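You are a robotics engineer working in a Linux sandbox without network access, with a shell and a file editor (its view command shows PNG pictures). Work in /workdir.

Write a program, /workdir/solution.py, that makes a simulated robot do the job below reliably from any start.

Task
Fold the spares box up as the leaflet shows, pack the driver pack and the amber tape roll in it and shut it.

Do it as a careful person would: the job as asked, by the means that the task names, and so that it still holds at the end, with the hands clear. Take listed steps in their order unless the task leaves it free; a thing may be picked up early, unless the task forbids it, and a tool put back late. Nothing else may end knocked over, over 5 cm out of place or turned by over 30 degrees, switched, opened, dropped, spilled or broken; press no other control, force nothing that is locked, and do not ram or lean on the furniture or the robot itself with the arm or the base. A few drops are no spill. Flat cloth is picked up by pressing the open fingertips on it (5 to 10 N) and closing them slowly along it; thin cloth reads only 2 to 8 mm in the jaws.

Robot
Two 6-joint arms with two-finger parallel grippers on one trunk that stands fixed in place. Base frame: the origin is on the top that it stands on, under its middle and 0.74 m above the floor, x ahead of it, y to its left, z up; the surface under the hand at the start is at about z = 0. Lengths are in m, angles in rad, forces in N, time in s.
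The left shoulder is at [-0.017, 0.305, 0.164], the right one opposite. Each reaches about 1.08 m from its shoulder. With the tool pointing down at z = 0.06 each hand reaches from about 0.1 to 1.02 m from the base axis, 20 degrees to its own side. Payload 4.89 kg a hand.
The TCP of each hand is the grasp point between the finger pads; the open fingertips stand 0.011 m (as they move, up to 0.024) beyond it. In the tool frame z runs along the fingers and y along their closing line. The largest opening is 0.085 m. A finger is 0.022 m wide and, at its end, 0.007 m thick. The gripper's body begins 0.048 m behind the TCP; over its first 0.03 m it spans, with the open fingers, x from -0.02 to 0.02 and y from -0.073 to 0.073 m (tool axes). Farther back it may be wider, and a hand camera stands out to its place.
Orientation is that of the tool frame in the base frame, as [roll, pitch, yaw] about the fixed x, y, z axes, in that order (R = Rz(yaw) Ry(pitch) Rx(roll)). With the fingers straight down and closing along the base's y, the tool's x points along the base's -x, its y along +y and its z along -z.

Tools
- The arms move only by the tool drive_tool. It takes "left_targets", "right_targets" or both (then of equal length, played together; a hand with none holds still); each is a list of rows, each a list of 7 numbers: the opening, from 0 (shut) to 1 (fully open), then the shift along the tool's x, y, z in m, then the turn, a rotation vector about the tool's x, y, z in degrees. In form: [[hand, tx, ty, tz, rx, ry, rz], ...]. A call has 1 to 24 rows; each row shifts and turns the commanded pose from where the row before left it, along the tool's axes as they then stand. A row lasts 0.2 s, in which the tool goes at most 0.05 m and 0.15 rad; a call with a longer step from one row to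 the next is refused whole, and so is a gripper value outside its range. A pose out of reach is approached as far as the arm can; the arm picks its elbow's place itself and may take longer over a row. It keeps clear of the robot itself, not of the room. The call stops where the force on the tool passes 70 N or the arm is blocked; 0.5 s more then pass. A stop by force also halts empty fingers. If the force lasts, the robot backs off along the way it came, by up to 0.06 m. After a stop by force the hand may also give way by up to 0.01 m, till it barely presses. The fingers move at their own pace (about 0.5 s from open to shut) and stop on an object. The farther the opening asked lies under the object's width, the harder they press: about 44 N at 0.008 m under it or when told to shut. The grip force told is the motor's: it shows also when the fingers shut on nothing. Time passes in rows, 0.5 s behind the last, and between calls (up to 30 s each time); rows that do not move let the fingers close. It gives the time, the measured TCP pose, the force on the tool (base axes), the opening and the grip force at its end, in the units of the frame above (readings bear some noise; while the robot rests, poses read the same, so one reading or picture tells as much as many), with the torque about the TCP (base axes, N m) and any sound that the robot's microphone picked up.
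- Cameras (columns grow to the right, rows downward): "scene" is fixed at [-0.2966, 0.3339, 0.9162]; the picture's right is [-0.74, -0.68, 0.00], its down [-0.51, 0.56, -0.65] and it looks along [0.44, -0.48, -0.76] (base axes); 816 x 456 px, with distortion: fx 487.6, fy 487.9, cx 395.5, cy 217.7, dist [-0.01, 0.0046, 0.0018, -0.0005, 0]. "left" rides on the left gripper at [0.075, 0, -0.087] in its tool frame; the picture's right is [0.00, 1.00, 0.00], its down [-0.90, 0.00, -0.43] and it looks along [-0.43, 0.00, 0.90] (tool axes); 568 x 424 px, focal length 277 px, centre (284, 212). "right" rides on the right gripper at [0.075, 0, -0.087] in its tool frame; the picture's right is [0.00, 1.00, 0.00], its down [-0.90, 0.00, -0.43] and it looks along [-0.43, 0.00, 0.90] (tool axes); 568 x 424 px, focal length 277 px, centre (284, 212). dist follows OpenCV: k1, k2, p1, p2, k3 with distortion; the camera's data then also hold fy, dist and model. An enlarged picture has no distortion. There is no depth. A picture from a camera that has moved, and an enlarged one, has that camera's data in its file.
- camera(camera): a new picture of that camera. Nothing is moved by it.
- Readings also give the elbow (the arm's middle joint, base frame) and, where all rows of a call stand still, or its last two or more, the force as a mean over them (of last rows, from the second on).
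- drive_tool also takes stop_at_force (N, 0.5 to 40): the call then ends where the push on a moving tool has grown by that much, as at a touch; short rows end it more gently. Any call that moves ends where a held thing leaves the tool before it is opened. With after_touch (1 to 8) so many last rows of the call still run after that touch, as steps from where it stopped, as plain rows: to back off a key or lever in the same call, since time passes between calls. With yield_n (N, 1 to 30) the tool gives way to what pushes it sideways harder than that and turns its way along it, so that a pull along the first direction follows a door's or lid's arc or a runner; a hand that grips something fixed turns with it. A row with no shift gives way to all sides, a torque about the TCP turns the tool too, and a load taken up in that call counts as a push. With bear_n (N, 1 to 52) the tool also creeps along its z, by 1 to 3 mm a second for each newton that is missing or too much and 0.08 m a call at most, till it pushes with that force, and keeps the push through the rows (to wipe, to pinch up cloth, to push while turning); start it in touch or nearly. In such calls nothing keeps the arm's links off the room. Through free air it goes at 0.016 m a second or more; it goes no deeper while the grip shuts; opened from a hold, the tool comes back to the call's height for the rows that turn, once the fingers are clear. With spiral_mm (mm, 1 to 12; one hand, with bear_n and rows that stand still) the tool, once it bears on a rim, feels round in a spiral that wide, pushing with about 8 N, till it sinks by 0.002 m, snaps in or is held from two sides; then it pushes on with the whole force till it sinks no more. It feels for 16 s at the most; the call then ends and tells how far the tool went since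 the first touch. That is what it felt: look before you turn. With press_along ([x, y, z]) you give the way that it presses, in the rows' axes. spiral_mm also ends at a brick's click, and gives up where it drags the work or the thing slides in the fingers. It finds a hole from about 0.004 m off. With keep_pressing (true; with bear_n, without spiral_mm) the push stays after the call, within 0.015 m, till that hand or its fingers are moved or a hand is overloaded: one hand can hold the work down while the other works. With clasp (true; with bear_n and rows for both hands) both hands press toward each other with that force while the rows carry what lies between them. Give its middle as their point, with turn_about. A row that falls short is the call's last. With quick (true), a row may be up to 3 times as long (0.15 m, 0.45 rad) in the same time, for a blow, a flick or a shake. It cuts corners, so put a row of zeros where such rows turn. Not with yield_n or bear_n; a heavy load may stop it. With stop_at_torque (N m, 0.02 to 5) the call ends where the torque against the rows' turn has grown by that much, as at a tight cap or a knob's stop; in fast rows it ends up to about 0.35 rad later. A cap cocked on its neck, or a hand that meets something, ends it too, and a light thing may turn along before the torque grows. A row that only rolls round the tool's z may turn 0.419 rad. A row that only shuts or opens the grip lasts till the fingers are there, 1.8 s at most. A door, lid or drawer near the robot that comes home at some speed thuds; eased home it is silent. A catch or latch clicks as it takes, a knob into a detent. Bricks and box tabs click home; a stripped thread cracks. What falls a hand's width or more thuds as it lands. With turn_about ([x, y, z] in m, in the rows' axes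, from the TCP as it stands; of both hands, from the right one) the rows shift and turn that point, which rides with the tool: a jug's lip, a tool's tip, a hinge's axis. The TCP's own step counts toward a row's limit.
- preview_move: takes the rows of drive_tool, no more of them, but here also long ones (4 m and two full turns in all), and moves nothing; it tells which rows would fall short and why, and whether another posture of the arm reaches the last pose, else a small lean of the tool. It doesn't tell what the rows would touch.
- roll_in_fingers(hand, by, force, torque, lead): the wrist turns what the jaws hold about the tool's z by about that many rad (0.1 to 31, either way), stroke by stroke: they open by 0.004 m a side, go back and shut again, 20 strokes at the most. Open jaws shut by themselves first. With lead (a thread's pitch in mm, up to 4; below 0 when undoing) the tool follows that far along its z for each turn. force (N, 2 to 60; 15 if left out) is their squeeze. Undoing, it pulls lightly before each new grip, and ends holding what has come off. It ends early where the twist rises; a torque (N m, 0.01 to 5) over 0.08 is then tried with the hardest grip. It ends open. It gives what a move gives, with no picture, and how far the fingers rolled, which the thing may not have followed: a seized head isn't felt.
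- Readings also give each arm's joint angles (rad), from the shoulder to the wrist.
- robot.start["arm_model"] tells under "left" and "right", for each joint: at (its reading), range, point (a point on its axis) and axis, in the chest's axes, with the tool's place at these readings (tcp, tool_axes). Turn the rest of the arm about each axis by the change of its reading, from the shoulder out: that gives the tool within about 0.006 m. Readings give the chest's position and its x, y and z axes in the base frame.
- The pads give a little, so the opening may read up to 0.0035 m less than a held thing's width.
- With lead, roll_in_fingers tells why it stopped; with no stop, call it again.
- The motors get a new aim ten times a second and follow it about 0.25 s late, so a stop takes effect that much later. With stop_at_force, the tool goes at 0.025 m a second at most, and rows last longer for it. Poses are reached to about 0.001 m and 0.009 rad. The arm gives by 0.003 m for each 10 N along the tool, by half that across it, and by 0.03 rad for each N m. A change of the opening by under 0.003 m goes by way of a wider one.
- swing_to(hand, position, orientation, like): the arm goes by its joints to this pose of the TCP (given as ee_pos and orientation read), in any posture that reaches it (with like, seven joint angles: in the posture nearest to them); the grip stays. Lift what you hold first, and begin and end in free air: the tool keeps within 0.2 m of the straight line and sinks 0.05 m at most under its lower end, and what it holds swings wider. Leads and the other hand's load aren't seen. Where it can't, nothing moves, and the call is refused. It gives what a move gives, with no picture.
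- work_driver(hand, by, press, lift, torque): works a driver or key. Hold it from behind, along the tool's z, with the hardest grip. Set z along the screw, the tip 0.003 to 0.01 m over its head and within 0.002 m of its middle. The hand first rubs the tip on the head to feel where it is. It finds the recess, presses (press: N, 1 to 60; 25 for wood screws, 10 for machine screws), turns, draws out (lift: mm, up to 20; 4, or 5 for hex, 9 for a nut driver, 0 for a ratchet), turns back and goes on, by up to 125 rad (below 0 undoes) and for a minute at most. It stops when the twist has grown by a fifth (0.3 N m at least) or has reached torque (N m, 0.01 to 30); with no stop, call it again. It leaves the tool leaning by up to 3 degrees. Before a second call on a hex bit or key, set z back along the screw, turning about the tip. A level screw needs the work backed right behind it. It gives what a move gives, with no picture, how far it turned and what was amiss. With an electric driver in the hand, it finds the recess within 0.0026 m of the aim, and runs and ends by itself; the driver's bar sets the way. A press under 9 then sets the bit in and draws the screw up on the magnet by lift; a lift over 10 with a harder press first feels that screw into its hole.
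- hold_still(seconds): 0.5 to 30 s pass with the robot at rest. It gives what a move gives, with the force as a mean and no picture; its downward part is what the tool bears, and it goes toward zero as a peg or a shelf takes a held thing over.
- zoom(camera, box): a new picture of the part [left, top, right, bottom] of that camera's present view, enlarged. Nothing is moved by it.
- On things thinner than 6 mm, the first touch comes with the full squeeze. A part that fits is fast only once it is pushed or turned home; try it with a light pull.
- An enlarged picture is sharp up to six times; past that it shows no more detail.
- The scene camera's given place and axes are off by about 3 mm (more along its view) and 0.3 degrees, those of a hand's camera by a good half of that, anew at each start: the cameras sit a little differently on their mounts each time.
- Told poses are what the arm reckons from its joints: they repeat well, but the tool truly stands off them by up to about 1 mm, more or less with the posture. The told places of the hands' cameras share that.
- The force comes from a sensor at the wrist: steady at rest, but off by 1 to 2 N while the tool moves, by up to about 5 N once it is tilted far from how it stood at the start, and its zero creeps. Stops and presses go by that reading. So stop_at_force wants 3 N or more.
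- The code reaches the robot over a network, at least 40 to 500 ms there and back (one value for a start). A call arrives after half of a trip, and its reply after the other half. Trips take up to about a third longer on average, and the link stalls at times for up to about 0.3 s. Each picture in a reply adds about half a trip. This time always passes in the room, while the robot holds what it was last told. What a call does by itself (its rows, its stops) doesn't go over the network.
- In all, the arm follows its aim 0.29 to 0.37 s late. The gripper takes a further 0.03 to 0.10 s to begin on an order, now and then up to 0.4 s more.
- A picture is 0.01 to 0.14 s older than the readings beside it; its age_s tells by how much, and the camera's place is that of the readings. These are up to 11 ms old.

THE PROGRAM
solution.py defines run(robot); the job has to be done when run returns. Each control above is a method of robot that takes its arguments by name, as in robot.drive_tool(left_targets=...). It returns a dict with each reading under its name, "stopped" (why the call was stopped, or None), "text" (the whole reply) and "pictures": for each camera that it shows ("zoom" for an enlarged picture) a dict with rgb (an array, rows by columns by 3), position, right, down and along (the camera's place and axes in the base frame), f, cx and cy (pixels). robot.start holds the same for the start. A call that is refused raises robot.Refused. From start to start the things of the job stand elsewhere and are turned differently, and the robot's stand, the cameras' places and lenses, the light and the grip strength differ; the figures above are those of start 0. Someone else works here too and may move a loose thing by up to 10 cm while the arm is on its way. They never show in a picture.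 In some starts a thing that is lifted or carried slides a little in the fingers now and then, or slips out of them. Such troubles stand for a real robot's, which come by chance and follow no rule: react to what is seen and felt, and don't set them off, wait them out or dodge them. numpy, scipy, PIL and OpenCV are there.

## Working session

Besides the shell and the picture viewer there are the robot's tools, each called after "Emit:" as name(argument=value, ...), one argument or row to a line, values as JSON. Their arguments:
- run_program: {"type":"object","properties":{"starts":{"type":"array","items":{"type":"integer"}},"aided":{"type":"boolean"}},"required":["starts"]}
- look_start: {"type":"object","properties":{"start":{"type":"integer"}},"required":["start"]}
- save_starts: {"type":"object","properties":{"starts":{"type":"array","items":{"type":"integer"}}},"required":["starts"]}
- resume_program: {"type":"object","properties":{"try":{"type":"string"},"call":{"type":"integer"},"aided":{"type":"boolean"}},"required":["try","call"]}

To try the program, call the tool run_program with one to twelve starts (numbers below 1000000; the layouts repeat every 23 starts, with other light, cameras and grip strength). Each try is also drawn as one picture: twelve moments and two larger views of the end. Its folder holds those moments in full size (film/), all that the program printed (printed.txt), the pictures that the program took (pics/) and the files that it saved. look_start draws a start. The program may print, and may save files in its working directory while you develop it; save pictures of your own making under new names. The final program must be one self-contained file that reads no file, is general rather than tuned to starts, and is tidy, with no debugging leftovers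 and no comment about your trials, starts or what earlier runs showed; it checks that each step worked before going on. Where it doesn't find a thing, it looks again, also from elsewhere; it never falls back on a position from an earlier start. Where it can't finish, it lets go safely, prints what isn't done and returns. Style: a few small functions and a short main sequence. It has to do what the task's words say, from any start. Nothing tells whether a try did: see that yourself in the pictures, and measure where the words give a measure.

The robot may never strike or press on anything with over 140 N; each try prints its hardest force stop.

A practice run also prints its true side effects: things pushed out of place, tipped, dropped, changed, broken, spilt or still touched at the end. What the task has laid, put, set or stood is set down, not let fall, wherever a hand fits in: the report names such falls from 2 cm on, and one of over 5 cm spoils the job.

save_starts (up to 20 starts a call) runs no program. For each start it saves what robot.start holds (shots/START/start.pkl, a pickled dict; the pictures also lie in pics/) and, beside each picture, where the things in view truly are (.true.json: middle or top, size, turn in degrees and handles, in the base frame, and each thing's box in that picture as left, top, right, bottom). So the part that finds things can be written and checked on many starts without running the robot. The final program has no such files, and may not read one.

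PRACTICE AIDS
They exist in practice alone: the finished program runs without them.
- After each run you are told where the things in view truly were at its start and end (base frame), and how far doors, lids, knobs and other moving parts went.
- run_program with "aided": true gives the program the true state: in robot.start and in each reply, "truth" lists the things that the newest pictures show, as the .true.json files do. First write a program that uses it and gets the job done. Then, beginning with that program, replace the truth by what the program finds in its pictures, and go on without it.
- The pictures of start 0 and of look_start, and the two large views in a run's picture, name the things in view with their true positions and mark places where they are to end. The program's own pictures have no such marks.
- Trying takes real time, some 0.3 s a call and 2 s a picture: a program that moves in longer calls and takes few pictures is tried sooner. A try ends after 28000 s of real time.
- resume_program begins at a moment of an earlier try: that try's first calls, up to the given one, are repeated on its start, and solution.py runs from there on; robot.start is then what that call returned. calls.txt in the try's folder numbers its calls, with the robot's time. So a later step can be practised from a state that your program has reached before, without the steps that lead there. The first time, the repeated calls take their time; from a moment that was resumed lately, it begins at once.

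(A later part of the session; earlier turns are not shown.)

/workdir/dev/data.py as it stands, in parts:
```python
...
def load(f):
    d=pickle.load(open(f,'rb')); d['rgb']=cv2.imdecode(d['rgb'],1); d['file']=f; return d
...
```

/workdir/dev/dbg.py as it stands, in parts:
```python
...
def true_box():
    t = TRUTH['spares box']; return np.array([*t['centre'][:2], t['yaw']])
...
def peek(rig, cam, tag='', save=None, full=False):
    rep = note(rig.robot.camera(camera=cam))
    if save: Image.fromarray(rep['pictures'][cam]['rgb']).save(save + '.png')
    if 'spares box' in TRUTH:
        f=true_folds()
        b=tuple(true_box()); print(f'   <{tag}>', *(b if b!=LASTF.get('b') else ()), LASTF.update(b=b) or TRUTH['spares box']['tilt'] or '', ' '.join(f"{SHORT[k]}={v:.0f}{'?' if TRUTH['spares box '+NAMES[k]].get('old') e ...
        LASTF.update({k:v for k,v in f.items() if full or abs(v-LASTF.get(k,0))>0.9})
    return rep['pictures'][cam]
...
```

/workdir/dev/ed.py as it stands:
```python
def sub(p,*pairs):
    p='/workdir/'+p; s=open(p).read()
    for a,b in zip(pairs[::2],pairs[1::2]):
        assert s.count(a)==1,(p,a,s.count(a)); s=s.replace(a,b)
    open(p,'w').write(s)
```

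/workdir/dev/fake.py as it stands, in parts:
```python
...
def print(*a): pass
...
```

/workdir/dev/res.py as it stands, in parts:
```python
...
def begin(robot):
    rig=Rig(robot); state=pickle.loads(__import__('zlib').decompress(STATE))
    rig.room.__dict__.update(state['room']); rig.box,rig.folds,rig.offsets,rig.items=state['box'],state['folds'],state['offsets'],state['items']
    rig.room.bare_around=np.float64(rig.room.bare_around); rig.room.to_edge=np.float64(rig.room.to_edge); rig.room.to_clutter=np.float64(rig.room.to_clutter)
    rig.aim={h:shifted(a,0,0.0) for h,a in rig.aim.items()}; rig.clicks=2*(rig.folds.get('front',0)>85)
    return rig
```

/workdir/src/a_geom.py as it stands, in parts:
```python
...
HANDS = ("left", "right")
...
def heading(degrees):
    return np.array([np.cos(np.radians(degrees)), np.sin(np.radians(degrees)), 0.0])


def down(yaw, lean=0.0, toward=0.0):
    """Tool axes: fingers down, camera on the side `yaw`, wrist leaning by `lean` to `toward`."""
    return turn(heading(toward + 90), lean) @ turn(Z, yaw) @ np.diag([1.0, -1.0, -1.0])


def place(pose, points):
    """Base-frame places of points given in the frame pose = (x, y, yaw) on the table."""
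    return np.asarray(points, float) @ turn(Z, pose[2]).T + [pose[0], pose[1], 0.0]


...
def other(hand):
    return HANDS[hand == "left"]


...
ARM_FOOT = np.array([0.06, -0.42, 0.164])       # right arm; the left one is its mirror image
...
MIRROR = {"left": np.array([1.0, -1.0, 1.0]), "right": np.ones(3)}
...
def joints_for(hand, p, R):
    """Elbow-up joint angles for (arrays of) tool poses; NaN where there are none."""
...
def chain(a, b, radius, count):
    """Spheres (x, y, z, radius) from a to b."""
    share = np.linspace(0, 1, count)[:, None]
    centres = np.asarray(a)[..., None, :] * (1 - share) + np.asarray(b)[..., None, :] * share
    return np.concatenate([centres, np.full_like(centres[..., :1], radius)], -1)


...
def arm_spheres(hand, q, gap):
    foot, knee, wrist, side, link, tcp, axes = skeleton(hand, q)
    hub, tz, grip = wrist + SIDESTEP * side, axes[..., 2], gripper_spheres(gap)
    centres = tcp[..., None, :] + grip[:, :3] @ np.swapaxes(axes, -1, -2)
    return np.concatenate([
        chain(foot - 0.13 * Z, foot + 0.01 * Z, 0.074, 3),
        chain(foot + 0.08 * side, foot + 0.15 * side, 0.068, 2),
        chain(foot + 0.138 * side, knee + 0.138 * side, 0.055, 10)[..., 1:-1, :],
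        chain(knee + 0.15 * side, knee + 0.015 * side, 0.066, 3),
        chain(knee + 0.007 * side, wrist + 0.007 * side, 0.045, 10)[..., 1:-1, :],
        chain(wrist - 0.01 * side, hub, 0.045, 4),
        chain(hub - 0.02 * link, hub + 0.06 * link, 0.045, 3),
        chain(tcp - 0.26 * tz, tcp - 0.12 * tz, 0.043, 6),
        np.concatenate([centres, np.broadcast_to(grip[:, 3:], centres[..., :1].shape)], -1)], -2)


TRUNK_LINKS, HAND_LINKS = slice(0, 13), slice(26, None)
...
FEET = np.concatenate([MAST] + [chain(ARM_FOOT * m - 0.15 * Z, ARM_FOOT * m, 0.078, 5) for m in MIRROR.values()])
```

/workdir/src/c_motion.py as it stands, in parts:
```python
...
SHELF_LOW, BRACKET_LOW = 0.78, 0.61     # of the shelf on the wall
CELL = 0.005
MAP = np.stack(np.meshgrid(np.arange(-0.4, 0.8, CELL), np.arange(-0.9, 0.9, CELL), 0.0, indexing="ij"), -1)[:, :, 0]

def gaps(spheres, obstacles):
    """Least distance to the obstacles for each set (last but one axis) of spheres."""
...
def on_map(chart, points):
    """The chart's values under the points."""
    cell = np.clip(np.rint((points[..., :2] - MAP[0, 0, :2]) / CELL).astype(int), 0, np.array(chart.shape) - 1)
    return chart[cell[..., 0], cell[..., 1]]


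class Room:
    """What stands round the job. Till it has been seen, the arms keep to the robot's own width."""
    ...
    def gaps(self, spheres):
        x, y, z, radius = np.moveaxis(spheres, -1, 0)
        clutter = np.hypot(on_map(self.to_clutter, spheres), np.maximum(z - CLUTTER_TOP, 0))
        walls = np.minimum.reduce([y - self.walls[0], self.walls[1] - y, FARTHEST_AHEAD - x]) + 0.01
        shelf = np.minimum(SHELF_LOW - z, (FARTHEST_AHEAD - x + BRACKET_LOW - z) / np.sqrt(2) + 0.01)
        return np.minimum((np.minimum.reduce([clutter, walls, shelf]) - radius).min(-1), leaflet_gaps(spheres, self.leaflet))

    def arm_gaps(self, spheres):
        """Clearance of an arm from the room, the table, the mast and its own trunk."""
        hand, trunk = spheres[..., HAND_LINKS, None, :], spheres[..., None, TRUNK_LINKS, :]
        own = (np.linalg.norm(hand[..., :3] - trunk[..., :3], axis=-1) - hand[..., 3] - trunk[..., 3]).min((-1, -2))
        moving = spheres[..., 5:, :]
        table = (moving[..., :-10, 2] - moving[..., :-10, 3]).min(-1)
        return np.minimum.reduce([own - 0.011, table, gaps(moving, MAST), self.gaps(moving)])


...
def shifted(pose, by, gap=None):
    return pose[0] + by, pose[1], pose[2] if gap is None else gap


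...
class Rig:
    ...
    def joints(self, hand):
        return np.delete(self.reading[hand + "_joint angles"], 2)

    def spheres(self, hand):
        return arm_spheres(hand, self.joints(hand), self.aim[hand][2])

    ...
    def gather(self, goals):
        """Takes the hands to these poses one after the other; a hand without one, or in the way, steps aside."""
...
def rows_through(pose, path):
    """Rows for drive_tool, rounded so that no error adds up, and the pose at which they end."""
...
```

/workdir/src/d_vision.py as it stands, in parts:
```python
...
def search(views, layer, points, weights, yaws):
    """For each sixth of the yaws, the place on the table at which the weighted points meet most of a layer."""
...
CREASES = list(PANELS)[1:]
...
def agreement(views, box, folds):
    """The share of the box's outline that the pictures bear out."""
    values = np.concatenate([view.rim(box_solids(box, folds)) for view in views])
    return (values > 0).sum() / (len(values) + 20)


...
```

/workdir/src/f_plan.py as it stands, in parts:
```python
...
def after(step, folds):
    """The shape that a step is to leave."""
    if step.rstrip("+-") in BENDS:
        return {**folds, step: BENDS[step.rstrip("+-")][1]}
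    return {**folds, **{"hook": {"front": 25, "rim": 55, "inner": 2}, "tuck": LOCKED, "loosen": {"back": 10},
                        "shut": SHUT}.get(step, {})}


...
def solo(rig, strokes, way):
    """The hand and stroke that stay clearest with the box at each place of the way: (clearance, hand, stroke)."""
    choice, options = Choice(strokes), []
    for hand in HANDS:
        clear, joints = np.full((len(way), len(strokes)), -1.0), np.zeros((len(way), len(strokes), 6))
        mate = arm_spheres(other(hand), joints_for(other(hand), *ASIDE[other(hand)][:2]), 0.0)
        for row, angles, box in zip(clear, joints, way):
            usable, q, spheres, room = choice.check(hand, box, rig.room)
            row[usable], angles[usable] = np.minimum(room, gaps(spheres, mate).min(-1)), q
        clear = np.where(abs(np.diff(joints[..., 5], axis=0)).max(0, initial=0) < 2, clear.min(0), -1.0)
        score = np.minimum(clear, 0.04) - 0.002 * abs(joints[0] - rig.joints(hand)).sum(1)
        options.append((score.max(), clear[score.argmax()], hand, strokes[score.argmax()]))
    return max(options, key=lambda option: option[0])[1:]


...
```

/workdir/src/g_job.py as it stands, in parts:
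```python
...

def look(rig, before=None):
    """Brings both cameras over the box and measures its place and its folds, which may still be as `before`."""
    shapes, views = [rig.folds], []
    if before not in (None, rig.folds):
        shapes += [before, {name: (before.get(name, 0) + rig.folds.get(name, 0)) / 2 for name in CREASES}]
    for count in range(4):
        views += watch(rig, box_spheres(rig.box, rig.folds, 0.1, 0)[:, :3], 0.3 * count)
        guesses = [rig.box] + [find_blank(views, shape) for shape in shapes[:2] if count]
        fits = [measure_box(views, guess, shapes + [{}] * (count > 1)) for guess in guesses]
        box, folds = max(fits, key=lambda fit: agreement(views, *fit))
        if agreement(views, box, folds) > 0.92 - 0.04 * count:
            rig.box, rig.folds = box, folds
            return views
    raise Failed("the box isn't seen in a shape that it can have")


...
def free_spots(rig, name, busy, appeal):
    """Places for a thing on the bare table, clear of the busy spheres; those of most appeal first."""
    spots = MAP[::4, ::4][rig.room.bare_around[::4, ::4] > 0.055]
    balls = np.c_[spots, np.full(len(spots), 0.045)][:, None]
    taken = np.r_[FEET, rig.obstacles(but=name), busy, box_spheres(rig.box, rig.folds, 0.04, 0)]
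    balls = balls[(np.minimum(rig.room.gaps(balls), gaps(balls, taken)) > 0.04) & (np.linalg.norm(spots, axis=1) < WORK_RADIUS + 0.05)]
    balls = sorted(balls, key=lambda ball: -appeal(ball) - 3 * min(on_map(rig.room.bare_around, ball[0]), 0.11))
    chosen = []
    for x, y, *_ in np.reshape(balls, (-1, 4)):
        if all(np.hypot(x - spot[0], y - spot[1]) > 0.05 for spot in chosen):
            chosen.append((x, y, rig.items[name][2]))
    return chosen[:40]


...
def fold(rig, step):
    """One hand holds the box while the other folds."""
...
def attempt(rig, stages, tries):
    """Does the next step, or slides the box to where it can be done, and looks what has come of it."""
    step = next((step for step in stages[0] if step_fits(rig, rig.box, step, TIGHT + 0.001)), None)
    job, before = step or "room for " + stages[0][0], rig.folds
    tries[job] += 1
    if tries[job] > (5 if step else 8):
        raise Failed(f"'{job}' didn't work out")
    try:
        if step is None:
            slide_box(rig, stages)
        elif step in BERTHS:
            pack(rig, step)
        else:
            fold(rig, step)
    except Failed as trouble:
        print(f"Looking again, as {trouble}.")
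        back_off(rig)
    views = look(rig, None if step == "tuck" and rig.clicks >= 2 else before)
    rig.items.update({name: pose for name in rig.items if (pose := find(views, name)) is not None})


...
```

Emit:
resume_program(
  try="098_start28",
  call=284,
  aided=true,
)

```text
start 28: the program ran to its end; ended at 716 s after 40 calls; force stops 0; side effects: none; picture: runs/103_start28/film.png
truly, at the start (base frame, m): spares box middle [0.085, -0.178, 0.002], turned -158.0 degrees; driver pack middle [0.192, 0.1, 0.009], turned -141.0 degrees; spares box inside top [0.086, -0.18, 0.003], turned -158.0 degrees; box leaflet middle [0.42, -0.084, 0.133], turned -80.0 degrees; spares box left lid wing middle [0.26, -0.337, 0.002], turned to 0.0 degrees (shut 90.0, open 0.0); spares box left back ear middle [0.229, -0.235, 0.002], turned to 0.0 degrees (shut 90.0, open 0.0); spares box lid middle [0.164, -0.372, 0.002], turned to 0.0 degrees (shut 90.0, open 0.0)
truly, at the end (base frame, m): spares box middle [0.091, -0.166, 0.002], turned 138.0 degrees; driver pack middle [0.192, 0.1, 0.009], turned -141.0 degrees; spares box inside top [0.089, -0.167, 0.003], turned 138.0 degrees; amber tape roll middle [0.067, 0.233, 0.008], turned 121.0 degrees; spares box wall top middle [0.143, -0.108, 0.053], turned to 90.7 degrees (shut 90.0, open 0.0); spares box front wall middle [0.145, -0.105, 0.027], turned to 89.4 degrees (shut 90.0, open 0.0); spares box inner wall middle [0.141, -0.111, 0.027], turned to 88.5 degrees (shut 90.0, open 0.0); spares box right back ear middle [-0.005, -0.185, 0.027], turned to 90.0 degrees (shut 90.0, open 0.0); spares box right front ear middle [0.1, -0.069, 0.027], turned to 89.6 degrees (shut 90.0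, open 0.0); spares box back wall middle [0.019, -0.246, 0.002], turned to 0.0 degrees (shut 90.0, open 0.0); spares box left back ear middle [0.082, -0.263, 0.027], turned to 90.6 degrees (shut 90.0, open 0.0); spares box right side middle [0.026, -0.108, 0.027], turned to 89.4 degrees (shut 90.0, open 0.0); spares box left side middle [0.155, -0.224, 0.027], turned to 89.4 degrees (shut 90.0, open 0.0); spares box lid middle [-0.049, -0.322, 0.002], turned to -0.0 degrees (shut 90.0, open 0.0); spares box right lid wing middle [-0.127, -0.256, 0.002], turned to 0.1 degrees (shut 90.0, open 0.0); spares box left lid wing middle [0.024, -0.392, 0.002], turned to 0.1 degrees (shut 90.0, open 0.0)
truly, parts that move: spares box left lid wing turns from 90 (shut) to 0 (open) degrees: 0 at the start, 0 to 0.1 on the way, 0.1 at the end; spares box left back ear turns from 90 (shut) to 0 (open) degrees: 0 at the start, 0 to 90.7 on the way, 90.6 at the end; spares box lid turns from 90 (shut) to 0 (open) degrees: 0 at the start, 0 to 0.8 on the way, -0 at the end; spares box inner wall turns from 90 (shut) to 0 (open) degrees: 63.5 at the start, 58.9 to 109.1 on the way, 88.5 at the end; spares box right back ear turns from 90 (shut) to 0 (open) degrees: 90 at the start, 90 to 90 on the way, 90 at the end; spares box left side turns from 90 (shut) to 0 (open) degrees: 86 at the start, 85.6 to 89.4 on the way, 89.4 at the end; spares box right side turns from 90 (shut) to 0 (open) degrees: 86 at the start, 85.5 to 89.4 on the way, 89.4 at the end; spares box wall top turns from 90 (shut) to 0 (open) degrees: 51.6 at the start, 46.9 to 90.7 on the way, 90.7 at the end
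```

```bash
cd /workdir && dev/l 1
```

```text
#### /workdir/runs/103_start28
# tuck
r1 e=1,1,2 F=-1,0,1 o=0 g=35 <> 0.09 -0.168 138.0  S-=86 S+=86 FE-=84? FE+=84 BE-=91 BE+=90 FR=52 RIM=52 IN=64
r2 e=1,0,13 F=-7,11,47 o=0 g=34 <>  
l3 e=0,0,0 F=1,0,3 o=56 g=1 <>  FE+=87 FR=68 IN=59
l4 e=-1,-1,0 F=1,-1,2 o=38 g=1 <>  FE+=88 FR=79
l5 e=-1,0,1 F=1,0,4 o=38 g=1 <>  IN=61
l6 e=-1,0,1 F=2,2,4 o=35 g=1 <>  S-=88 S+=88 FR=81 IN=73
l7 e=-1,1,1 F=1,6,5 o=32 g=3 <> 0.09 -0.167 138.0  S-=89 S+=89 FE+=89 FR=83 RIM=50 IN=84
l8 e=-1,2,1 F=0,7,4 o=26 g=3 <>  FR=86 RIM=47 IN=97
l9 e=-1,1,0 F=2,6,1 o=22 g=2 <>  FR=88 RIM=56 IN=99
l10 e=0,2,-1 F=0,7,0 o=9 g=42 <> 0.09 -0.166 138.0  FR=90 RIM=71 IN=109
l11 e=0,-2,-1 F=3,-3,-1 o=9 g=42 <> 0.093 -0.163 138.0 1 
l12 e=-1,0,0 F=1,0,0 o=0 g=35 <>  RIM=74 IN=105
    ! t=709 left  heard: click, click 
l13 e=0,1,14 F=11,0,36 o=0 g=34 heard: click, click <>  FE+=90 RIM=90 IN=89
l14 e=-1,-1,0 F=0,0,0 o=0 g=34 <>  
l15 e=-1,0,0 F=0,1,0 o=0 g=35 <>  
r16 e=1,1,1 F=-2,0,1 o=0 g=35 <> 0.091 -0.166 138.0  
r17 e=1,0,1 F=-1,0,0 o=0 g=35 <>  
end t 715.9 cpu 4
```

```bash
cd /workdir && dev/at 98 28 tuck >/dev/null; cat > dev/t2.py <<'E'

def _run(robot):
    rig=begin(robot); peek(rig,'left'); rig.box=true_box(); rig.box[:2]=place(rig.box,[0,DY,0])[:2]
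    fold(rig,'tuck'); peek(rig,'left')
DY=0.004
E
dev/b spy state res t2
```

```text
(no output)
```

Emit:
resume_program(
  try="098_start28",
  call=255,
  aided=true,
)

```text
start 28: the program ran to its end; ended at 663 s after 31 calls; force stops 0; side effects: none; picture: runs/104_start28/film.png
truly, at the start (base frame, m): spares box middle [0.085, -0.178, 0.002], turned -158.0 degrees; driver pack middle [0.192, 0.1, 0.009], turned -141.0 degrees; spares box inside top [0.086, -0.18, 0.003], turned -158.0 degrees; box leaflet middle [0.42, -0.084, 0.133], turned -80.0 degrees; spares box left lid wing middle [0.26, -0.337, 0.002], turned to 0.0 degrees (shut 90.0, open 0.0); spares box left back ear middle [0.229, -0.235, 0.002], turned to 0.0 degrees (shut 90.0, open 0.0); spares box lid middle [0.164, -0.372, 0.002], turned to 0.0 degrees (shut 90.0, open 0.0)
truly, at the end (base frame, m): spares box middle [0.089, -0.17, 0.002], turned 138.0 degrees; driver pack middle [0.192, 0.1, 0.009], turned -141.0 degrees; spares box inside top [0.088, -0.171, 0.003], turned 138.0 degrees; amber tape roll middle [0.067, 0.233, 0.008], turned 121.0 degrees; spares box wall top middle [0.142, -0.111, 0.052], turned to 93.6 degrees (shut 90.0, open 0.0); spares box inner wall middle [0.139, -0.114, 0.027], turned to 85.5 degrees (shut 90.0, open 0.0); spares box front wall middle [0.144, -0.109, 0.027], turned to 89.5 degrees (shut 90.0, open 0.0); spares box right back ear middle [-0.006, -0.189, 0.027], turned to 90.0 degrees (shut 90.0, open 0.0); spares box right front ear middle [0.099, -0.073, 0.027], turned to 89.6 degrees (shut 90.0, open 0.0); spares box back wall middle [0.018, -0.25, 0.002], turned to -0.0 degrees (shut 90.0, open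 0.0); spares box left back ear middle [0.081, -0.266, 0.027], turned to 90.6 degrees (shut 90.0, open 0.0); spares box right side middle [0.025, -0.112, 0.027], turned to 89.7 degrees (shut 90.0, open 0.0); spares box left side middle [0.154, -0.228, 0.027], turned to 89.7 degrees (shut 90.0, open 0.0); spares box lid middle [-0.05, -0.326, 0.002], turned to 0.0 degrees (shut 90.0, open 0.0); spares box right lid wing middle [-0.128, -0.26, 0.002], turned to 0.1 degrees (shut 90.0, open 0.0); spares box left lid wing middle [0.023, -0.396, 0.002], turned to 0.1 degrees (shut 90.0, open 0.0)
truly, parts that move: spares box left lid wing turns from 90 (shut) to 0 (open) degrees: 0 at the start, 0 to 0.1 on the way, 0.1 at the end; spares box left back ear turns from 90 (shut) to 0 (open) degrees: 0 at the start, 0 to 90.7 on the way, 90.6 at the end; spares box lid turns from 90 (shut) to 0 (open) degrees: 0 at the start, 0 to 1.2 on the way, 0 at the end; spares box right back ear turns from 90 (shut) to 0 (open) degrees: 90 at the start, 90 to 90 on the way, 90 at the end; spares box left side turns from 90 (shut) to 0 (open) degrees: 86.1 at the start, 84.7 to 90.6 on the way, 89.7 at the end; spares box right side turns from 90 (shut) to 0 (open) degrees: 83.8 at the start, 82.9 to 90.6 on the way, 89.7 at the end; spares box left front ear turns from 90 (shut) to 0 (open) degrees: 84.2 at the start, 84.2 to 97.9 on the way, 89.6 at the end; spares box inner wall turns from 90 (shut) to 0 (open) degrees: 1.4 at the start, 1.4 to 108.4 on the way, 85.5 at the end
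```

```bash
cd /workdir && sed -i 's/^DY=.*/DY=-0.004/' dev/t2.py && dev/b spy state res t2
```

```text
(no output)
```

Emit:
resume_program(
  try="098_start28",
  call=255,
  aided=true,
)

```text
start 28: the program ran to its end; ended at 656 s after 27 calls; force stops 0; side effects: none; picture: runs/105_start28/film.png
truly, at the start (base frame, m): spares box middle [0.085, -0.178, 0.002], turned -158.0 degrees; driver pack middle [0.192, 0.1, 0.009], turned -141.0 degrees; spares box inside top [0.086, -0.18, 0.003], turned -158.0 degrees; box leaflet middle [0.42, -0.084, 0.133], turned -80.0 degrees; spares box left lid wing middle [0.26, -0.337, 0.002], turned to 0.0 degrees (shut 90.0, open 0.0); spares box left back ear middle [0.229, -0.235, 0.002], turned to 0.0 degrees (shut 90.0, open 0.0); spares box lid middle [0.164, -0.372, 0.002], turned to 0.0 degrees (shut 90.0, open 0.0)
truly, at the end (base frame, m): spares box middle [0.09, -0.169, 0.002], turned 138.0 degrees; driver pack middle [0.192, 0.1, 0.009], turned -141.0 degrees; spares box inside top [0.088, -0.17, 0.003], turned 138.0 degrees; amber tape roll middle [0.067, 0.233, 0.008], turned 121.0 degrees; spares box wall top middle [0.142, -0.111, 0.053], turned to 89.7 degrees (shut 90.0, open 0.0); spares box front wall middle [0.144, -0.108, 0.027], turned to 89.4 degrees (shut 90.0, open 0.0); spares box inner wall middle [0.139, -0.113, 0.027], turned to 89.5 degrees (shut 90.0, open 0.0); spares box right back ear middle [-0.006, -0.189, 0.027], turned to 90.0 degrees (shut 90.0, open 0.0); spares box right front ear middle [0.099, -0.072, 0.027], turned to 89.6 degrees (shut 90.0, open 0.0); spares box back wall middle [0.018, -0.249, 0.002], turned to 0.0 degrees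 (shut 90.0, open 0.0); spares box left back ear middle [0.081, -0.266, 0.027], turned to 90.6 degrees (shut 90.0, open 0.0); spares box right side middle [0.025, -0.111, 0.027], turned to 89.2 degrees (shut 90.0, open 0.0); spares box left side middle [0.154, -0.227, 0.027], turned to 89.2 degrees (shut 90.0, open 0.0); spares box lid middle [-0.05, -0.325, 0.002], turned to 0.0 degrees (shut 90.0, open 0.0); spares box right lid wing middle [-0.128, -0.26, 0.002], turned to 0.1 degrees (shut 90.0, open 0.0); spares box left lid wing middle [0.024, -0.395, 0.002], turned to 0.1 degrees (shut 90.0, open 0.0)
truly, parts that move: spares box left lid wing turns from 90 (shut) to 0 (open) degrees: 0 at the start, 0 to 0.1 on the way, 0.1 at the end; spares box left back ear turns from 90 (shut) to 0 (open) degrees: 0 at the start, 0 to 90.7 on the way, 90.6 at the end; spares box lid turns from 90 (shut) to 0 (open) degrees: 0 at the start, 0 to 0.9 on the way, 0 at the end; spares box right back ear turns from 90 (shut) to 0 (open) degrees: 90 at the start, 90 to 90 on the way, 90 at the end; spares box left side turns from 90 (shut) to 0 (open) degrees: 86.1 at the start, 84.7 to 90 on the way, 89.2 at the end; spares box right side turns from 90 (shut) to 0 (open) degrees: 83.8 at the start, 82.8 to 90.4 on the way, 89.2 at the end; spares box left front ear turns from 90 (shut) to 0 (open) degrees: 84.2 at the start, 84.2 to 92.2 on the way, 89.6 at the end; spares box inner wall turns from 90 (shut) to 0 (open) degrees: 1.4 at the start, 1.4 to 109.9 on the way, 89.5 at the end
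```

```bash
cd /workdir && dev/l 2
```

```text
#### /workdir/runs/104_start28
   <> 0.089 -0.169 138.0  S-=86 S+=84 FE-=84 FE+=84 BE-=91 BE+=90 FR=28 RIM=47 IN=1
# tuck
    ! t=658 left  heard: click, click  <> 0.089 -0.17 138.0  S-=90 S+=90 FE-=90 FE+=90 FR=90 RIM=94 IN=86
end t 663.2 cpu 2
#### /workdir/runs/105_start28
   <> 0.089 -0.169 138.0  S-=86 S+=84 FE-=84 FE+=84 BE-=91 BE+=90 FR=28 RIM=47 IN=1
# tuck
    ! t=650 left  heard: click, click  <> 0.09 -0.169 138.0  S-=89 S+=89 FE-=90 FE+=90 FR=89 RIM=90 IN=90
end t 655.4 cpu 1
```

```bash
cd /workdir && dev/at 98 39 "carry driver" 2; cat > dev/t2.py <<'E'

def _run(robot):
    rig=begin(robot); rig.gather({}); rng=np.random.default_rng(0); out=[]
    for k in range(260):
        hand=HANDS[k%2]; near=HANDS[k//2%2]; foot=ARM_FOOT*MIRROR[near]*[1,1,0]
        for _ in range(300):
            way=heading(rng.uniform(-70,110))*MIRROR[near]; yaw=rng.uniform(0,360); R=down(yaw,rng.choice([0,15,-15,30,-30]),yaw); gap=rng.choice([0,0.046,0.08]); z=rng.uniform(0.025,0.14)
            poses=[(foot+r*way+z*Z,R,gap) for r in np.arange(0.29,0.09,-0.01)]
            q=joints_for(hand,np.array([p[0] for p in poses]),np.array([R]*len(poses)))
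            if np.isnan(q[:5]).any() or abs(q[0,5]-rig.joints(hand)[5])>2.5: continue
            S=arm_spheres(hand,q,gap); c=np.minimum(Room().arm_gaps(np.nan_to_num(S)) if 0 else 1,gaps(np.nan_to_num(S),rig.spheres(other(hand))))
            h,t=S[...,HAND_LINKS,None,:],S[...,None,TRUNK_LINKS,:]; own=(np.linalg.norm(h[...,:3]-t[...,:3],axis=-1)-h[...,3]-t[...,3]).min((-1,-2))
            c=np.minimum(c,own)
            if c[0]>0.045 and np.nanmin(c)<0.01: break
        rows,_=rows_through(rig.aim[hand],[shifted(poses[0],0.12*way+0.1*Z)]+poses)
        r=robot.preview_move(**{hand+'_targets':rows}); out.append((hand,near,poses,rig.joints(other(hand)),r['text']))
    pickle.dump(out,open('prev.pkl','wb'))
    for o in out[:4]: print(o[0],o[1],o[4][:700])
E
dev/b spy state res t2
```

```text
390 893.2 s camera carry driver pack [  0.286   0.043 163.938] {'side-': 90, 'side+': 90, 'front ear-': 90, 'front ear+': 90, 'back ear-': 88, 'back ear+': 90, 'front': 90, 'rim': 90, 'inner': 89, 'wing+': 99, 'flap': 68, 'wing-': 92, 'back': 6}
```

Emit:
resume_program(
  try="098_start39",
  call=390,
  aided=true,
)

```text
start 39: the program ran to its end; ended at 950 s after 262 calls; force stops 0; side effects: none; picture: runs/106_start39/film.png
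truly, at the start (base frame, m): spares box middle [0.175, -0.055, 0.002], turned -178.0 degrees; driver pack middle [0.136, 0.26, 0.009], turned 115.0 degrees; spares box inside top [0.175, -0.057, 0.003], turned -178.0 degrees; amber tape roll middle [0.246, 0.208, 0.008], turned 70.0 degrees; box leaflet middle [0.527, -0.122, 0.133], turned -91.0 degrees; spares box left side middle [0.287, -0.052, 0.002], turned to 0.0 degrees (shut 90.0, open 0.0); spares box left back ear middle [0.289, -0.159, 0.002], turned to 0.0 degrees (shut 90.0, open 0.0); spares box left front ear middle [0.284, 0.055, 0.002], turned to -0.0 degrees (shut 90.0, open 0.0); spares box left lid wing middle [0.282, -0.265, 0.002], turned to 0.0 degrees (shut 90.0, open 0.0); clogged hot end middle [0.38, 1.02, 0.06], turned -90.0 degrees; spares box back wall middle [0.178, -0.163, 0.002], turned to -0.0 degrees (shut 90.0, open 0.0); spares box front wall middle [0.172, 0.052, 0.002], turned to -0.0 degrees (shut 90.0, open 0.0); spares box wall top middle [0.171, 0.081, 0.002], turned to -0.0 degrees (shut 90.0, open 0.0); spares box inner wall middle [0.17, 0.109, 0.002], turned to -0.0 degrees (shut 90.0, open 0.0); new hot end middle [0.38, 1.06, 0.06], turned -90.0 degrees; spares box lid middle [0.18, -0.265, 0.002], turned to 0.0 degrees (shut 90.0, open 0.0)
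truly, at the end (base frame, m): spares box middle [0.287, 0.043, 0.002], turned 164.0 degrees; driver pack middle [0.259, 0.443, 0.009], turned 114.0 degrees; spares box inside top [0.287, 0.041, 0.003], turned 164.0 degrees; amber tape roll middle [0.4, 0.44, 0.008], turned 70.0 degrees; box leaflet middle [0.527, -0.122, 0.133], turned -91.0 degrees; spares box left lid wing middle [0.307, -0.182, 0.035], turned to 90.0 degrees (shut 90.0, open 0.0); spares box wall top middle [0.309, 0.118, 0.053], turned to 89.9 degrees (shut 90.0, open 0.0); spares box lid flap middle [0.205, -0.236, 0.042], turned to 68.0 degrees (shut 90.0, open 0.0); spares box front wall middle [0.31, 0.122, 0.027], turned to 89.4 degrees (shut 90.0, open 0.0); spares box inner wall middle [0.308, 0.115, 0.027], turned to 89.3 degrees (shut 90.0, open 0.0)
truly, parts that move: spares box left side turns from 90 (shut) to 0 (open) degrees: 0 at the start, 0 to 141.7 on the way, 89.2 at the end; spares box left back ear turns from 90 (shut) to 0 (open) degrees: 0 at the start, -14.6 to 149.7 on the way, 88.4 at the end; spares box left front ear turns from 90 (shut) to 0 (open) degrees: -0 at the start, -14.7 to 144.3 on the way, 89.6 at the end; spares box left lid wing turns from 90 (shut) to 0 (open) degrees: 0 at the start, 0 to 160 on the way, 90 at the end; spares box back wall turns from 90 (shut) to 0 (open) degrees: -0 at the start, -0.5 to 7.7 on the way, 7.7 at the end; spares box front wall turns from 90 (shut) to 0 (open) degrees: -0 at the start, -0.2 to 90.8 on the way, 89.4 at the end; spares box wall top turns from 90 (shut) to 0 (open) degrees: -0 at the start, -0 to 98.6 on the way, 89.9 at the end; spares box inner wall turns from 90 (shut) to 0 (open) degrees: -0 at the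 start, -0 to 102 on the way, 89.3 at the end
```

```bash
cd /workdir && cut -c1-800 runs/106_start39/log.txt
```

```text
left left left hand would fall short: row 11, 12, 13, 14, 15, 16, 17, 18, 19, 20, 21 (row 11: the arm would meet the robot's body; short by 0.012 m and 0.0 rad; no clear posture reaches the last pose from here)
right left right hand would fall short: row 16, 17, 18, 19, 20, 21 (row 16: the arm would meet the other arm; short by 0.01 m and 0.0 rad; no clear posture reaches the last pose from here)
left right left hand would fall short: row 12, 13, 14, 15, 16, 17, 18, 19, 20, 21 (row 12: the arm would meet the other arm; short by 0.007 m and 0.0 rad; no clear posture reaches the last pose from here)
right right right hand would fall short: row 12, 13, 14, 15, 16, 17, 18, 19, 20, 21 (row 12: the arm would meet the robot's body; short by 0.007 m and 0.0 rad; no clear posture reaches the last pose from here)
end t 900.5 cpu 3
```

```bash
cd /workdir/dev && cat > pv.py <<'E'
from data import *
import re
D=pickle.load(open('/workdir/runs/106_start39/prev.pkl','rb')); G=collections.defaultdict(list); B=[]
for hand,near,poses,qm,text in D:
    m=re.search(r'\(row (\d+): ([^;]*); short by ([\d.]+)',text)
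    if not m: G['none'].append(0); continue
    i=int(m[1])-2
    if 'meet' not in m[2] or i<1: G[m[2]+str(i<1)].append(0); continue
    p,R,gap=poses[i]; p=p+(poses[i-1][0]-p)*0.5
    q=joints_for(hand,p,R)
    if np.isnan(q).any(): G['nan'].append(0); continue
    S=arm_spheres(hand,q,gap); T=S[:13] if 'other' not in m[2] else arm_spheres(other(hand),qm,0.)
    d=cdist(S[26:,:3] if 'other' not in m[2] else S[:,:3],T[:,:3])-T[:,3]; d-=S[-len(d):,3,None]
    a,b=np.unravel_index(d.argmin(),d.shape); G[(m[2][-9:],int(a+len(S)-len(d)),int(b))].append((round(1000*d.min()),round(gap*1000))); B.append((hand,q,gap,qm,m[2]))
for k in sorted(G,key=str): print(k,len(G[k]),sorted(G[k]) if G[k][0] else '')
pickle.dump(B,open('/workdir/tmp/pv.pkl','wb'))
E
python3 pv.py | sed 's/, /,/g' | cut -c1-260
```

```text
("ot's body",28,12) 2 [(288,0),(292,46)]
("ot's body",38,2) 1 [(1,0)]
("ot's body",38,3) 16 [(-13,80),(-8,0),(0,0),(1,0),(1,46),(3,46),(7,46),(7,80),(12,0),(13,46),(13,46),(14,46),(14,80),(15,0),(15,46),(19,0)]
("ot's body",38,4) 30 [(-6,0),(-6,80),(-4,46),(-4,80),(-2,0),(-2,80),(-1,0),(1,46),(1,46),(2,80),(3,46),(4,0),(4,0),(4,46),(5,46),(5,80),(5,80),(6,46),(6,80),(7,0),(7,46),(9,0),(9,46),(9,80),(10,0),(10,0),(10,46),(11,80),(12,80),(15,80)]
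("ot's body",40,4) 7 [(2,80),(8,0),(10,0),(11,0),(11,0),(14,80),(22,0)]
("ot's body",41,4) 2 [(9,80),(22,0)]
("ot's body",43,3) 2 [(-1,80),(4,80)]
("ot's body",43,4) 4 [(-2,46),(4,80),(11,80),(13,80)]
("ot's body",44,3) 4 [(0,80),(3,46),(7,80),(11,0)]
("ot's body",44,4) 5 [(-2,80),(7,80),(10,46),(11,46),(18,0)]
("ot's body",45,3) 3 [(-14,46),(4,46),(41,0)]
("ot's body",45,4) 5 [(1,0),(3,46),(7,0),(15,0),(17,0)]
("ot's body",48,2) 1 [(-3,80)]
("ot's body",48,3) 1 [(3,46)]
("ot's body",48,4) 5 [(-5,80),(-2,80),(5,46),(6,80),(7,80)]
("ot's body",49,3) 2 [(-15,46),(-6,46)]
("ot's body",49,4) 5 [(-3,80),(1,80),(4,80),(9,80),(16,46)]
("ot's body",50,2) 1 [(9,0)]
("ot's body",50,3) 2 [(-6,0),(14,46)]
("ot's body",50,4) 12 [(-3,46),(1,0),(9,0),(9,46),(10,0),(11,46),(12,0),(13,0),(13,0),(14,46),(16,0),(20,0)]
('other arm',28,6) 1 [(0,46)]
('other arm',34,3) 1 [(0,46)]
('other arm',34,4) 1 [(8,80)]
('other arm',35,4) 3 [(11,0),(16,0),(17,46)]
('other arm',38,2) 1 [(-3,46)]
('other arm',38,3) 5 [(-16,0),(-11,46),(3,0),(7,80),(20,46)]
('other arm',38,4) 21 [(0,80),(3,46),(3,46),(3,46),(3,80),(4,0),(4,0),(4,46),(6,46),(7,80),(8,0),(8,0),(10,46),(10,46),(10,80),(12,0),(12,80),(12,80),(13,0),(15,46),(16,0)]
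('other arm',40,4) 9 [(-1,80),(0,0),(0,46),(0,80),(0,80),(3,46),(6,46),(8,80),(11,80)]
('other arm',43,3) 1 [(-18,80)]
('other arm',43,4) 1 [(-5,80)]
('other arm',44,3) 1 [(3,46)]
('other arm',44,4) 4 [(-8,80),(1,0),(8,0),(9,46)]
('other arm',45,3) 3 [(-18,80),(5,0),(17,0)]
('other arm',45,4) 17 [(-3,80),(-1,0),(-1,80),(0,80),(0,80),(1,80),(7,0),(9,46),(9,46),(10,46),(11,46),(12,0),(12,0),(13,0),(13,0),(13,46),(20,0)]
('other arm',48,3) 1 [(4,46)]
('other arm',48,4) 2 [(9,46),(14,46)]
('other arm',49,3) 1 [(1,80)]
('other arm',49,4) 2 [(1,80),(6,46)]
('other arm',50,4) 6 [(-2,80),(5,80),(8,0),(13,0),(15,0),(22,0)]
joint 3 at its end (1 is at the shoulder)True 2 
joint 6 at its end (1 is at the shoulder)True 15 
nan 5 
the arm would meet the other armTrue 26 
the arm would meet the robot's bodyTrue 21 
```

```bash
cd /workdir/dev && sed -i 's/p=p+(poses\[i-1\]\[0\]-p)\*0.5/gap=0.0; p=p+(poses[i-1][0]-p)*min(float(m[3]),0.01)*100/; s/G\[(m\[2\]\[-9:\],int(a+len(S)-len(d)),int(b))\].append((round(1000\*d.min()),round(gap\*1000)))/G[(int(a+len(S)-len(d)),int(b))].append(round(1000*d.min()) or 0.1)/' pv.py && python3 pv.py | sed 's/, /,/g' | cut -c1-260; python3 - <<'E'
import pickle,re,collections
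D=pickle.load(open('/workdir/runs/106_start39/prev.pkl','rb'))
print(sorted(collections.Counter(re.search(r'short by ([\d.]+)',d[4])[1] for d in D if 'short by' in d[4]).items()))
print([d[4][-200:] for d in D if re.search(r'\(row [12]: the arm would',d[4])][:2])
E
```

```text
(28,12) 2 [287,292]
(28,6) 1 [3]
(34,3) 1 [3]
(34,4) 1 [13]
(35,4) 3 [12,16,17]
(38,2) 3 [2,3,15]
(38,3) 25 [-12,-8,-8,-3,-3,1,2,2,3,4,7,8,9,10,10,13,13,13,14,15,16,16,17,19,19]
(38,4) 54 [1,1,3,3,4,4,4,5,6,6,6,6,7,7,7,8,8,8,8,8,8,8,8,9,9,9,9,10,10,10,10,10,10,10,10,10,11,11,11,11,12,12,12,12,13,13,14,14,14,15,15,16,17,21]
(40,4) 17 [0.1,1,2,3,4,5,7,8,9,11,13,14,14,16,18,18,21]
(41,3) 1 [20]
(41,4) 1 [26]
(43,3) 1 [17]
(44,4) 6 [6,9,15,16,17,21]
(45,3) 10 [-4,-3,4,6,9,10,13,14,14,41]
(45,4) 29 [4,5,9,9,11,11,12,12,13,14,14,14,14,15,15,16,17,17,17,17,18,19,20,21,21,22,22,23,23]
(48,4) 1 [13]
(49,3) 2 [12,16]
(49,4) 1 [17]
(50,2) 2 [9,11]
(50,3) 3 [-2,0.1,0.1]
(50,4) 29 [8,10,10,11,13,13,14,15,15,15,15,15,15,16,16,17,17,18,18,19,20,20,21,22,22,22,24,24,25]
joint 3 at its end (1 is at the shoulder)True 2 
joint 6 at its end (1 is at the shoulder)True 15 
nan 3 
the arm would meet the other armTrue 26 
the arm would meet the robot's bodyTrue 21 
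[('0.004', 24), ('0.005', 17), ('0.006', 31), ('0.007', 12), ('0.008', 11), ('0.009', 14), ('0.01', 28), ('0.011', 36), ('0.012', 12), ('0.013', 13), ('0.014', 1), ('0.018', 1), ('0.026', 1), ('0.028', 1), ('0.031', 2), ('0.036', 1), ('0.041', 1), ('0.043', 1), ('0.054', 1), ('0.056', 1), ('0.058', 1), ('0.059', 1), ('0.061', 1), ('0.062', 1), ('0.07', 1), ('0.071', 1), ('0.072', 1), ('0.081', 1), ('0.085', 1), ('0.086', 1), ('0.09', 1), ('0.091', 1), ('0.099', 1), ('0.1', 1), ('0.107', 2), ('0.108', 2), ('0.111', 1), ('0.112', 1), ('0.113', 1), ('0.114', 1), ('0.118', 1), ('0.119', 1), ('0.121', 1), ('0.123', 1), ('0.125', 1), ('0.126', 1), ('0.127', 1), ('0.134', 1), ('0.141', 1), ('0.144', 1), ('0.15', 1), ('0.155', 1), ('0.168', 1), ('0.182', 1), ('0.183', 1), ('0.186', 1), ('0.187', 1), ('0.205', 1), ('0.207', 1), ('0.208', 1), ('0.21', 1), ('0.219', 1), ('0.226', 1), ('0.244', 1), ('0.259', 1), ('0.265', 1), ('0.319', 1), ('0.377', 1), ('0.38', 1)]
['ow 1, 2, 3, 4, 5, 6, 7, 8, 9, 10, 11, 12, 13, 14, 15, 16, 17, 18, 19, 20, 21 (row 1: the arm would meet the other arm; short by 0.114 m and 0.471 rad; no clear posture reaches the last pose from here)', 'ow 1, 2, 3, 4, 5, 6, 7, 8, 9, 10, 11, 12, 13, 14, 15, 16, 17, 18, 19, 20, 21 (row 1: the arm would meet the other arm; short by 0.108 m and 0.471 rad; no clear posture reaches the last pose from here)']
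```

```bash
cd /workdir/dev && python3 - <<'E'
from ed import sub
sub('src/a_geom.py','''        chain(foot + 0.08 * side, foot + 0.15 * side, 0.068, 2),''','''        chain(foot + 0.08 * side, foot + 0.15 * side, 0.071, 2),''')
sub('src/f_plan.py','''np.minimum(room, gaps(spheres, mate).min(-1)), q''','''np.minimum(room, gaps(spheres, mate).min(-1) - BODY_MARGIN), q''')
sub('src/c_motion.py','own - 0.011','own - BODY_MARGIN','''CELL = 0.005
''','''BODY_MARGIN = 0.011                     # that the robot wants round its own trunk, on top of any other
CELL = 0.005
''')
sub('src/g_job.py','''    balls = sorted(balls, key=lambda ball: -appeal(ball) - 3 * min(on_map(rig.room.bare_around, ball[0]), 0.11))
''','''    elbow_room = lambda ball: 3 * min(on_map(rig.room.bare_around, ball[0]), 0.11) + 2 * min(gaps(ball, FEET), 0.14)
    balls = sorted(balls, key=lambda ball: -appeal(ball) - elbow_room(ball))
''',
'''def look(rig, before=None):
    """Brings both cameras over the box and measures its place and its folds, which may still be as `before`."""
    shapes, views = [rig.folds], []
    if before not in (None, rig.folds):
        shapes += [before, {name: (before.get(name, 0) + rig.folds.get(name, 0)) / 2 for name in CREASES}]
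''','''def look(rig, rival=None):
    """Brings both cameras over the box and measures its place and its folds, which may also be like the rival ones.
    What doesn't match or is unexpected is seen from other sides too."""
    shapes, views = [rig.folds], []
    if rival not in (None, rig.folds):
        shapes += [rival, {name: (rival.get(name, 0) + rig.folds.get(name, 0)) / 2 for name in CREASES}]
''',
'''        if agreement(views, box, folds) > 0.92 - 0.04 * count:
''','''        expected = all(abs(folds[name] - rig.folds.get(name, 0)) < 25 for name in folds)
        if agreement(views, box, folds) > 0.92 - 0.04 * count and (expected or count):
''',
'''    views = look(rig, None if step == "tuck" and rig.clicks >= 2 else before)
''','''    rival = after(job, before) if rig.folds == before else before
    views = look(rig, None if step == "tuck" and rig.clicks >= 2 else rival)
''')
E
cat real.py; cd ..; dev/b spy; (OMP_NUM_THREADS=1 timeout 560 python3 dev/real.py "[0]" 0 1 2 3 4 5 6 7 8 9 10 11 > tmp/r1.txt 2>&1 &  OMP_NUM_THREADS=1 timeout 560 python3 dev/real.py "[0]" 12 13 14 15 16 17 18 19 20 21 22 24 > tmp/r2.txt 2>&1; wait); cut -c1-250 tmp/r1.txt tmp/r2.txt
```

```text
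"""kinematic whole-job test from surveyed rooms; MOVE=1 displaces the items at random"""
from rp import *
import rp
def rooms():
    R={}
    for f in sorted(glob.glob('/workdir/runs/*/room.pkl')):
        n,k=f.split('/')[-2].split('_start')
        if int(n)>=82: R[int(k)]=int(n)
    return R
def one(a):
    k,seed=a; n=rooms()[k]; rig=replay(n,k,11); _,rig.box,rig.items,_=pickle.load(open(f'/workdir/runs/{n:03d}_start{k}/room.pkl','rb')); rig.folds={}
    rig.random=np.random.default_rng(seed); x,y=MAP[...,0],MAP[...,1]; bare=rig.room.bare_around>0
    for spot in [*box_spheres(rig.box, {}, 0.04, 0), *rig.items.values()]: bare |= np.hypot(x - spot[0], y - spot[1]) < 0.055
    rig.room.bare_around = CELL * ndimage.distance_transform_edt(bare & (rig.room.to_edge > 0))
    OUT[:]=['%d/%d:'%a]; t=time.time(); tries=collections.Counter(); G=np.random.default_rng(seed+100*k); when=G.integers(0,14) if MOVE else -1
    try:
        while st:=steps_left(rig):
            if when==sum(tries.values()) and rig.items:
                nm=list(rig.items)[G.integers(len(rig.items))]
                for _ in range(99):
                    p=rig.items[nm]+G.uniform(.05,.1)*heading(G.uniform(0,360))+[0,0,G.uniform(-30,30)]; b=np.array([[*p[:2],0,0.043]])
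                    if on_map(rig.room.bare_around,p)>0.045 and min(gaps(b,np.r_[FEET,rig.obstacles(nm),box_spheres(rig.box,rig.folds,.02,0)]),rig.room.gaps(b))>0.01: rig.items[nm]=p; OUT.append(' M%s%.2f,%.2f'%(nm[-4],*p[:2])); break
            attempt(rig,st,tries)
    except Exception as e: OUT.append(f' FAIL {e!r} {[f.name for f in traceback.extract_tb(e.__traceback__)][1:]}'); pickle.dump(rig,open(f'/workdir/tmp/rig{k}_{seed}.pkl','wb'))
    s=''.join(k for k,_ in itertools.groupby(OUT))
    builtins.print(s[:600] if '[' in s else OUT[0]+'ok s%d c%d'%(s.count('('),s.count('>')),'cpu',round(time.time()-t),end='\n' if '[' in s else '; ',flush=True)
rp.print=lambda *a:0
MOVE=int(os.environ.get('MOVE',0))
if __name__=='__main__':
    ks=[int(a) for a in sys.argv[2:]] or sorted(rooms())
    with mp.Pool(2) as p: p.map(one,[(k,s) for s in eval(sys.argv[1]) for k in ks],1)
1/0: pack>0.24,-0.60 (0.15,-0.20,-18). (0.18,-0.05,-5). (0.18,-0.19,-14). (0.10,-0.15,-77). (0.09,-0.16,-92). (0.18,0.08,-178). (0.15,0.13,-170). (0.18,0.08,-173). pack>0.15,0.06 roll>0.22,0.08 (0.13,-0.11,-247) [fold shut: the card is jammed] cpu 62
0/0: pack>0.32,0.38 (0.05,-0.16,203). (0.07,-0.16,135). (0.06,-0.20,104). (0.16,-0.09,176). (0.16,-0.16,172). pack>0.58,0.38 roll>0.44,-0.46 (0.29,0.28,121). (0.27,0.28,151). pack>0.25,0.29 roll>0.31,0.26 (0.33,0.22,104) [fold shut: the card is jamme
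2/0:. roll>0.34,0.42 (0.27,-0.07,176). (0.29,0.05,187). pack>0.26,0.03 roll>0.33,0.05 [fold shut: the card is jammed] cpu 41
3/0: (0.19,-0.12,214). pack>0.34,0.42 (0.29,-0.08,201). roll>0.54,0.44 (0.29,0.24,151) pack>0.60,0.32. pack>0.26,0.24 roll>0.33,0.22 [fold shut: the card is jammed] cpu 47
4/0:. pack>0.54,0.44 (0.34,0.26,160). pack>0.30,0.26 roll>0.37,0.25 [fold shut: the card is jammed] cpu 23
6/0:. roll>0.30,-0.48 (0.27,-0.01,383). (0.29,-0.06,359). pack>0.32,-0.05 roll>0.25,-0.06 [fold shut: the card is jammed] cpu 39
5/0: (0.05,-0.14,202). (0.15,-0.17,202). (0.09,-0.15,139). (0.21,-0.14,102). pack>0.34,0.38 roll>0.48,0.38 (0.19,-0.07,20). (0.20,-0.06,14). pack>0.23,-0.04 roll>0.16,-0.07 (0.20,0.16,-31) [fold shut: the card is jammed] cpu 51
7/0: pack>0.50,0.38 roll>0.38,-0.48 (0.18,0.17,181). (0.18,0.18,163). (0.33,0.20,135). pack>0.58,0.38. (0.33,0.19,141). pack>0.30,0.20 roll>0.36,0.16 [fold shut: the card is jammed] cpu 50
8/0: pack>0.50,0.38 roll>0.40,-0.46 (0.25,0.07,168). (0.24,0.04,155). (0.26,0.16,158). pack>0.23,0.16 roll>0.30,0.14 [fold shut: the card is jammed] cpu 47
9/0: (0.23,-0.15,155). (0.23,-0.10,154). roll>0.32,0.46 (0.15,0.15,192). pack>0.12,0.13 roll>0.19,0.16 (0.26,0.12,176) [fold shut: the card is jammed] cpu 39
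10/0:. (0.22,-0.14,178). pack>0.34,0.42 roll>0.48,0.42 (0.26,0.03,160). (0.29,0.07,179). pack>0.25,0.06 roll>0.32,0.07 [fold shut: the card is jammed] cpu 41
11/0: pack>0.32,0.38 (0.14,-0.19,149). roll>0.46,0.38 (0.21,-0.08,155). (0.34,0.18,141). pack>0.31,0.19 roll>0.37,0.15 [fold shut: the card is jammed] cpu 21
12/0: pack>0.30,0.56 roll>0.42,0.48 (0.18,0.17,181). (0.19,-0.01,167). (0.26,0.16,155). (0.31,0.23,159). pack>0.28,0.24 roll>0.34,0.22 [fold shut: the card is jammed] cpu 38
13/0: pack>0.50,0.38 roll>0.36,-0.46 (0.21,0.13,176). (0.26,0.05,166). (0.26,0.03,185). pack>0.22,0.02 roll>0.30,0.03 [fold shut: the card is jammed] cpu 39
15/0:. pack>0.34,0.42 (0.26,0.01,158). (0.27,0.10,181). pack>0.24,0.09 roll>0.31,0.10 [fold shut: the card is jammed] cpu 43
16/0:. roll>0.34,0.42 (0.26,0.04,165). (0.28,0.05,179). pack>0.25,0.05 roll>0.32,0.05 [fold shut: the card is jammed] cpu 44
17/0:. pack>0.32,0.38 roll>0.54,0.38 (0.29,0.07,171). pack>0.40,0.42. (0.30,0.13,146). pack>0.26,0.14 roll>0.33,0.11 [fold shut: the card is jammed] cpu 41
18/0:. (0.25,-0.11,189). pack>0.32,0.46 roll>0.46,0.46 (0.26,0.08,164). (0.27,0.13,178). pack>0.24,0.12 roll>0.31,0.12 [fold shut: the card is jammed] cpu 67
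19/0:. pack>0.56,0.42 (0.27,0.16,149). (0.27,0.12,169). pack>0.24,0.11 roll>0.31,0.11 [fold shut: the card is jammed] cpu 36
20/0:. pack>0.34,0.42 (0.23,-0.08,169). roll>0.54,0.44 (0.33,0.24,145). pack>0.30,0.25 roll>0.36,0.22 [fold shut: the card is jammed] cpu 36
21/0: (0.06,-0.15,203). roll>0.32,0.38 (0.17,-0.06,167). (0.18,-0.06,153). pack>0.46,0.38 (0.16,0.14,190). roll>0.60,0.36 (0.32,0.28,140). pack>0.29,0.29 roll>0.35,0.25 [fold shut: the card is jammed] cpu 60
22/0:. pack>0.40,0.38 (0.28,0.01,158). (0.30,0.04,181). pack>0.27,0.03 roll>0.34,0.04 [fold shut: the card is jammed] cpu 38
24/0: pack>0.24,-0.60 (0.18,-0.20,-18). (0.19,-0.05,-8). (0.15,-0.13,-78). (0.17,-0.16,-95). (0.17,0.05,-177). (0.17,0.05,-180). (0.16,0.14,-171). (0.16,0.07,-157). pack>0.14,0.06 roll>0.20,0.09 (0.16,-0.14,-102) [fold shut: the card is jammed] cpu 4
multiprocessing.pool.RemoteTraceback: 
"""
Traceback (most recent call last):
  File "/workdir/dev/real.py", line 11, in one
    k,seed=a; n=rooms()[k]; rig=replay(n,k,11); _,rig.box,rig.items,_=pickle.load(open(f'/workdir/runs/{n:03d}_start{k}/room.pkl','rb')); rig.folds={}
                ~~~~~~~^^^
KeyError: 14
"""

The above exception was the direct cause of the following exception:

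Traceback (most recent call last):
  File "/workdir/dev/real.py", line 31, in <module>
    with mp.Pool(2) as p: p.map(one,[(k,s) for s in eval(sys.argv[1]) for k in ks],1)
                          ~~~~~^^^^^^^^^^^^^^^^^^^^^^^^^^^^^^^^^^^^^^^^^^^^^^^^^^^^^^
KeyError: 14
```

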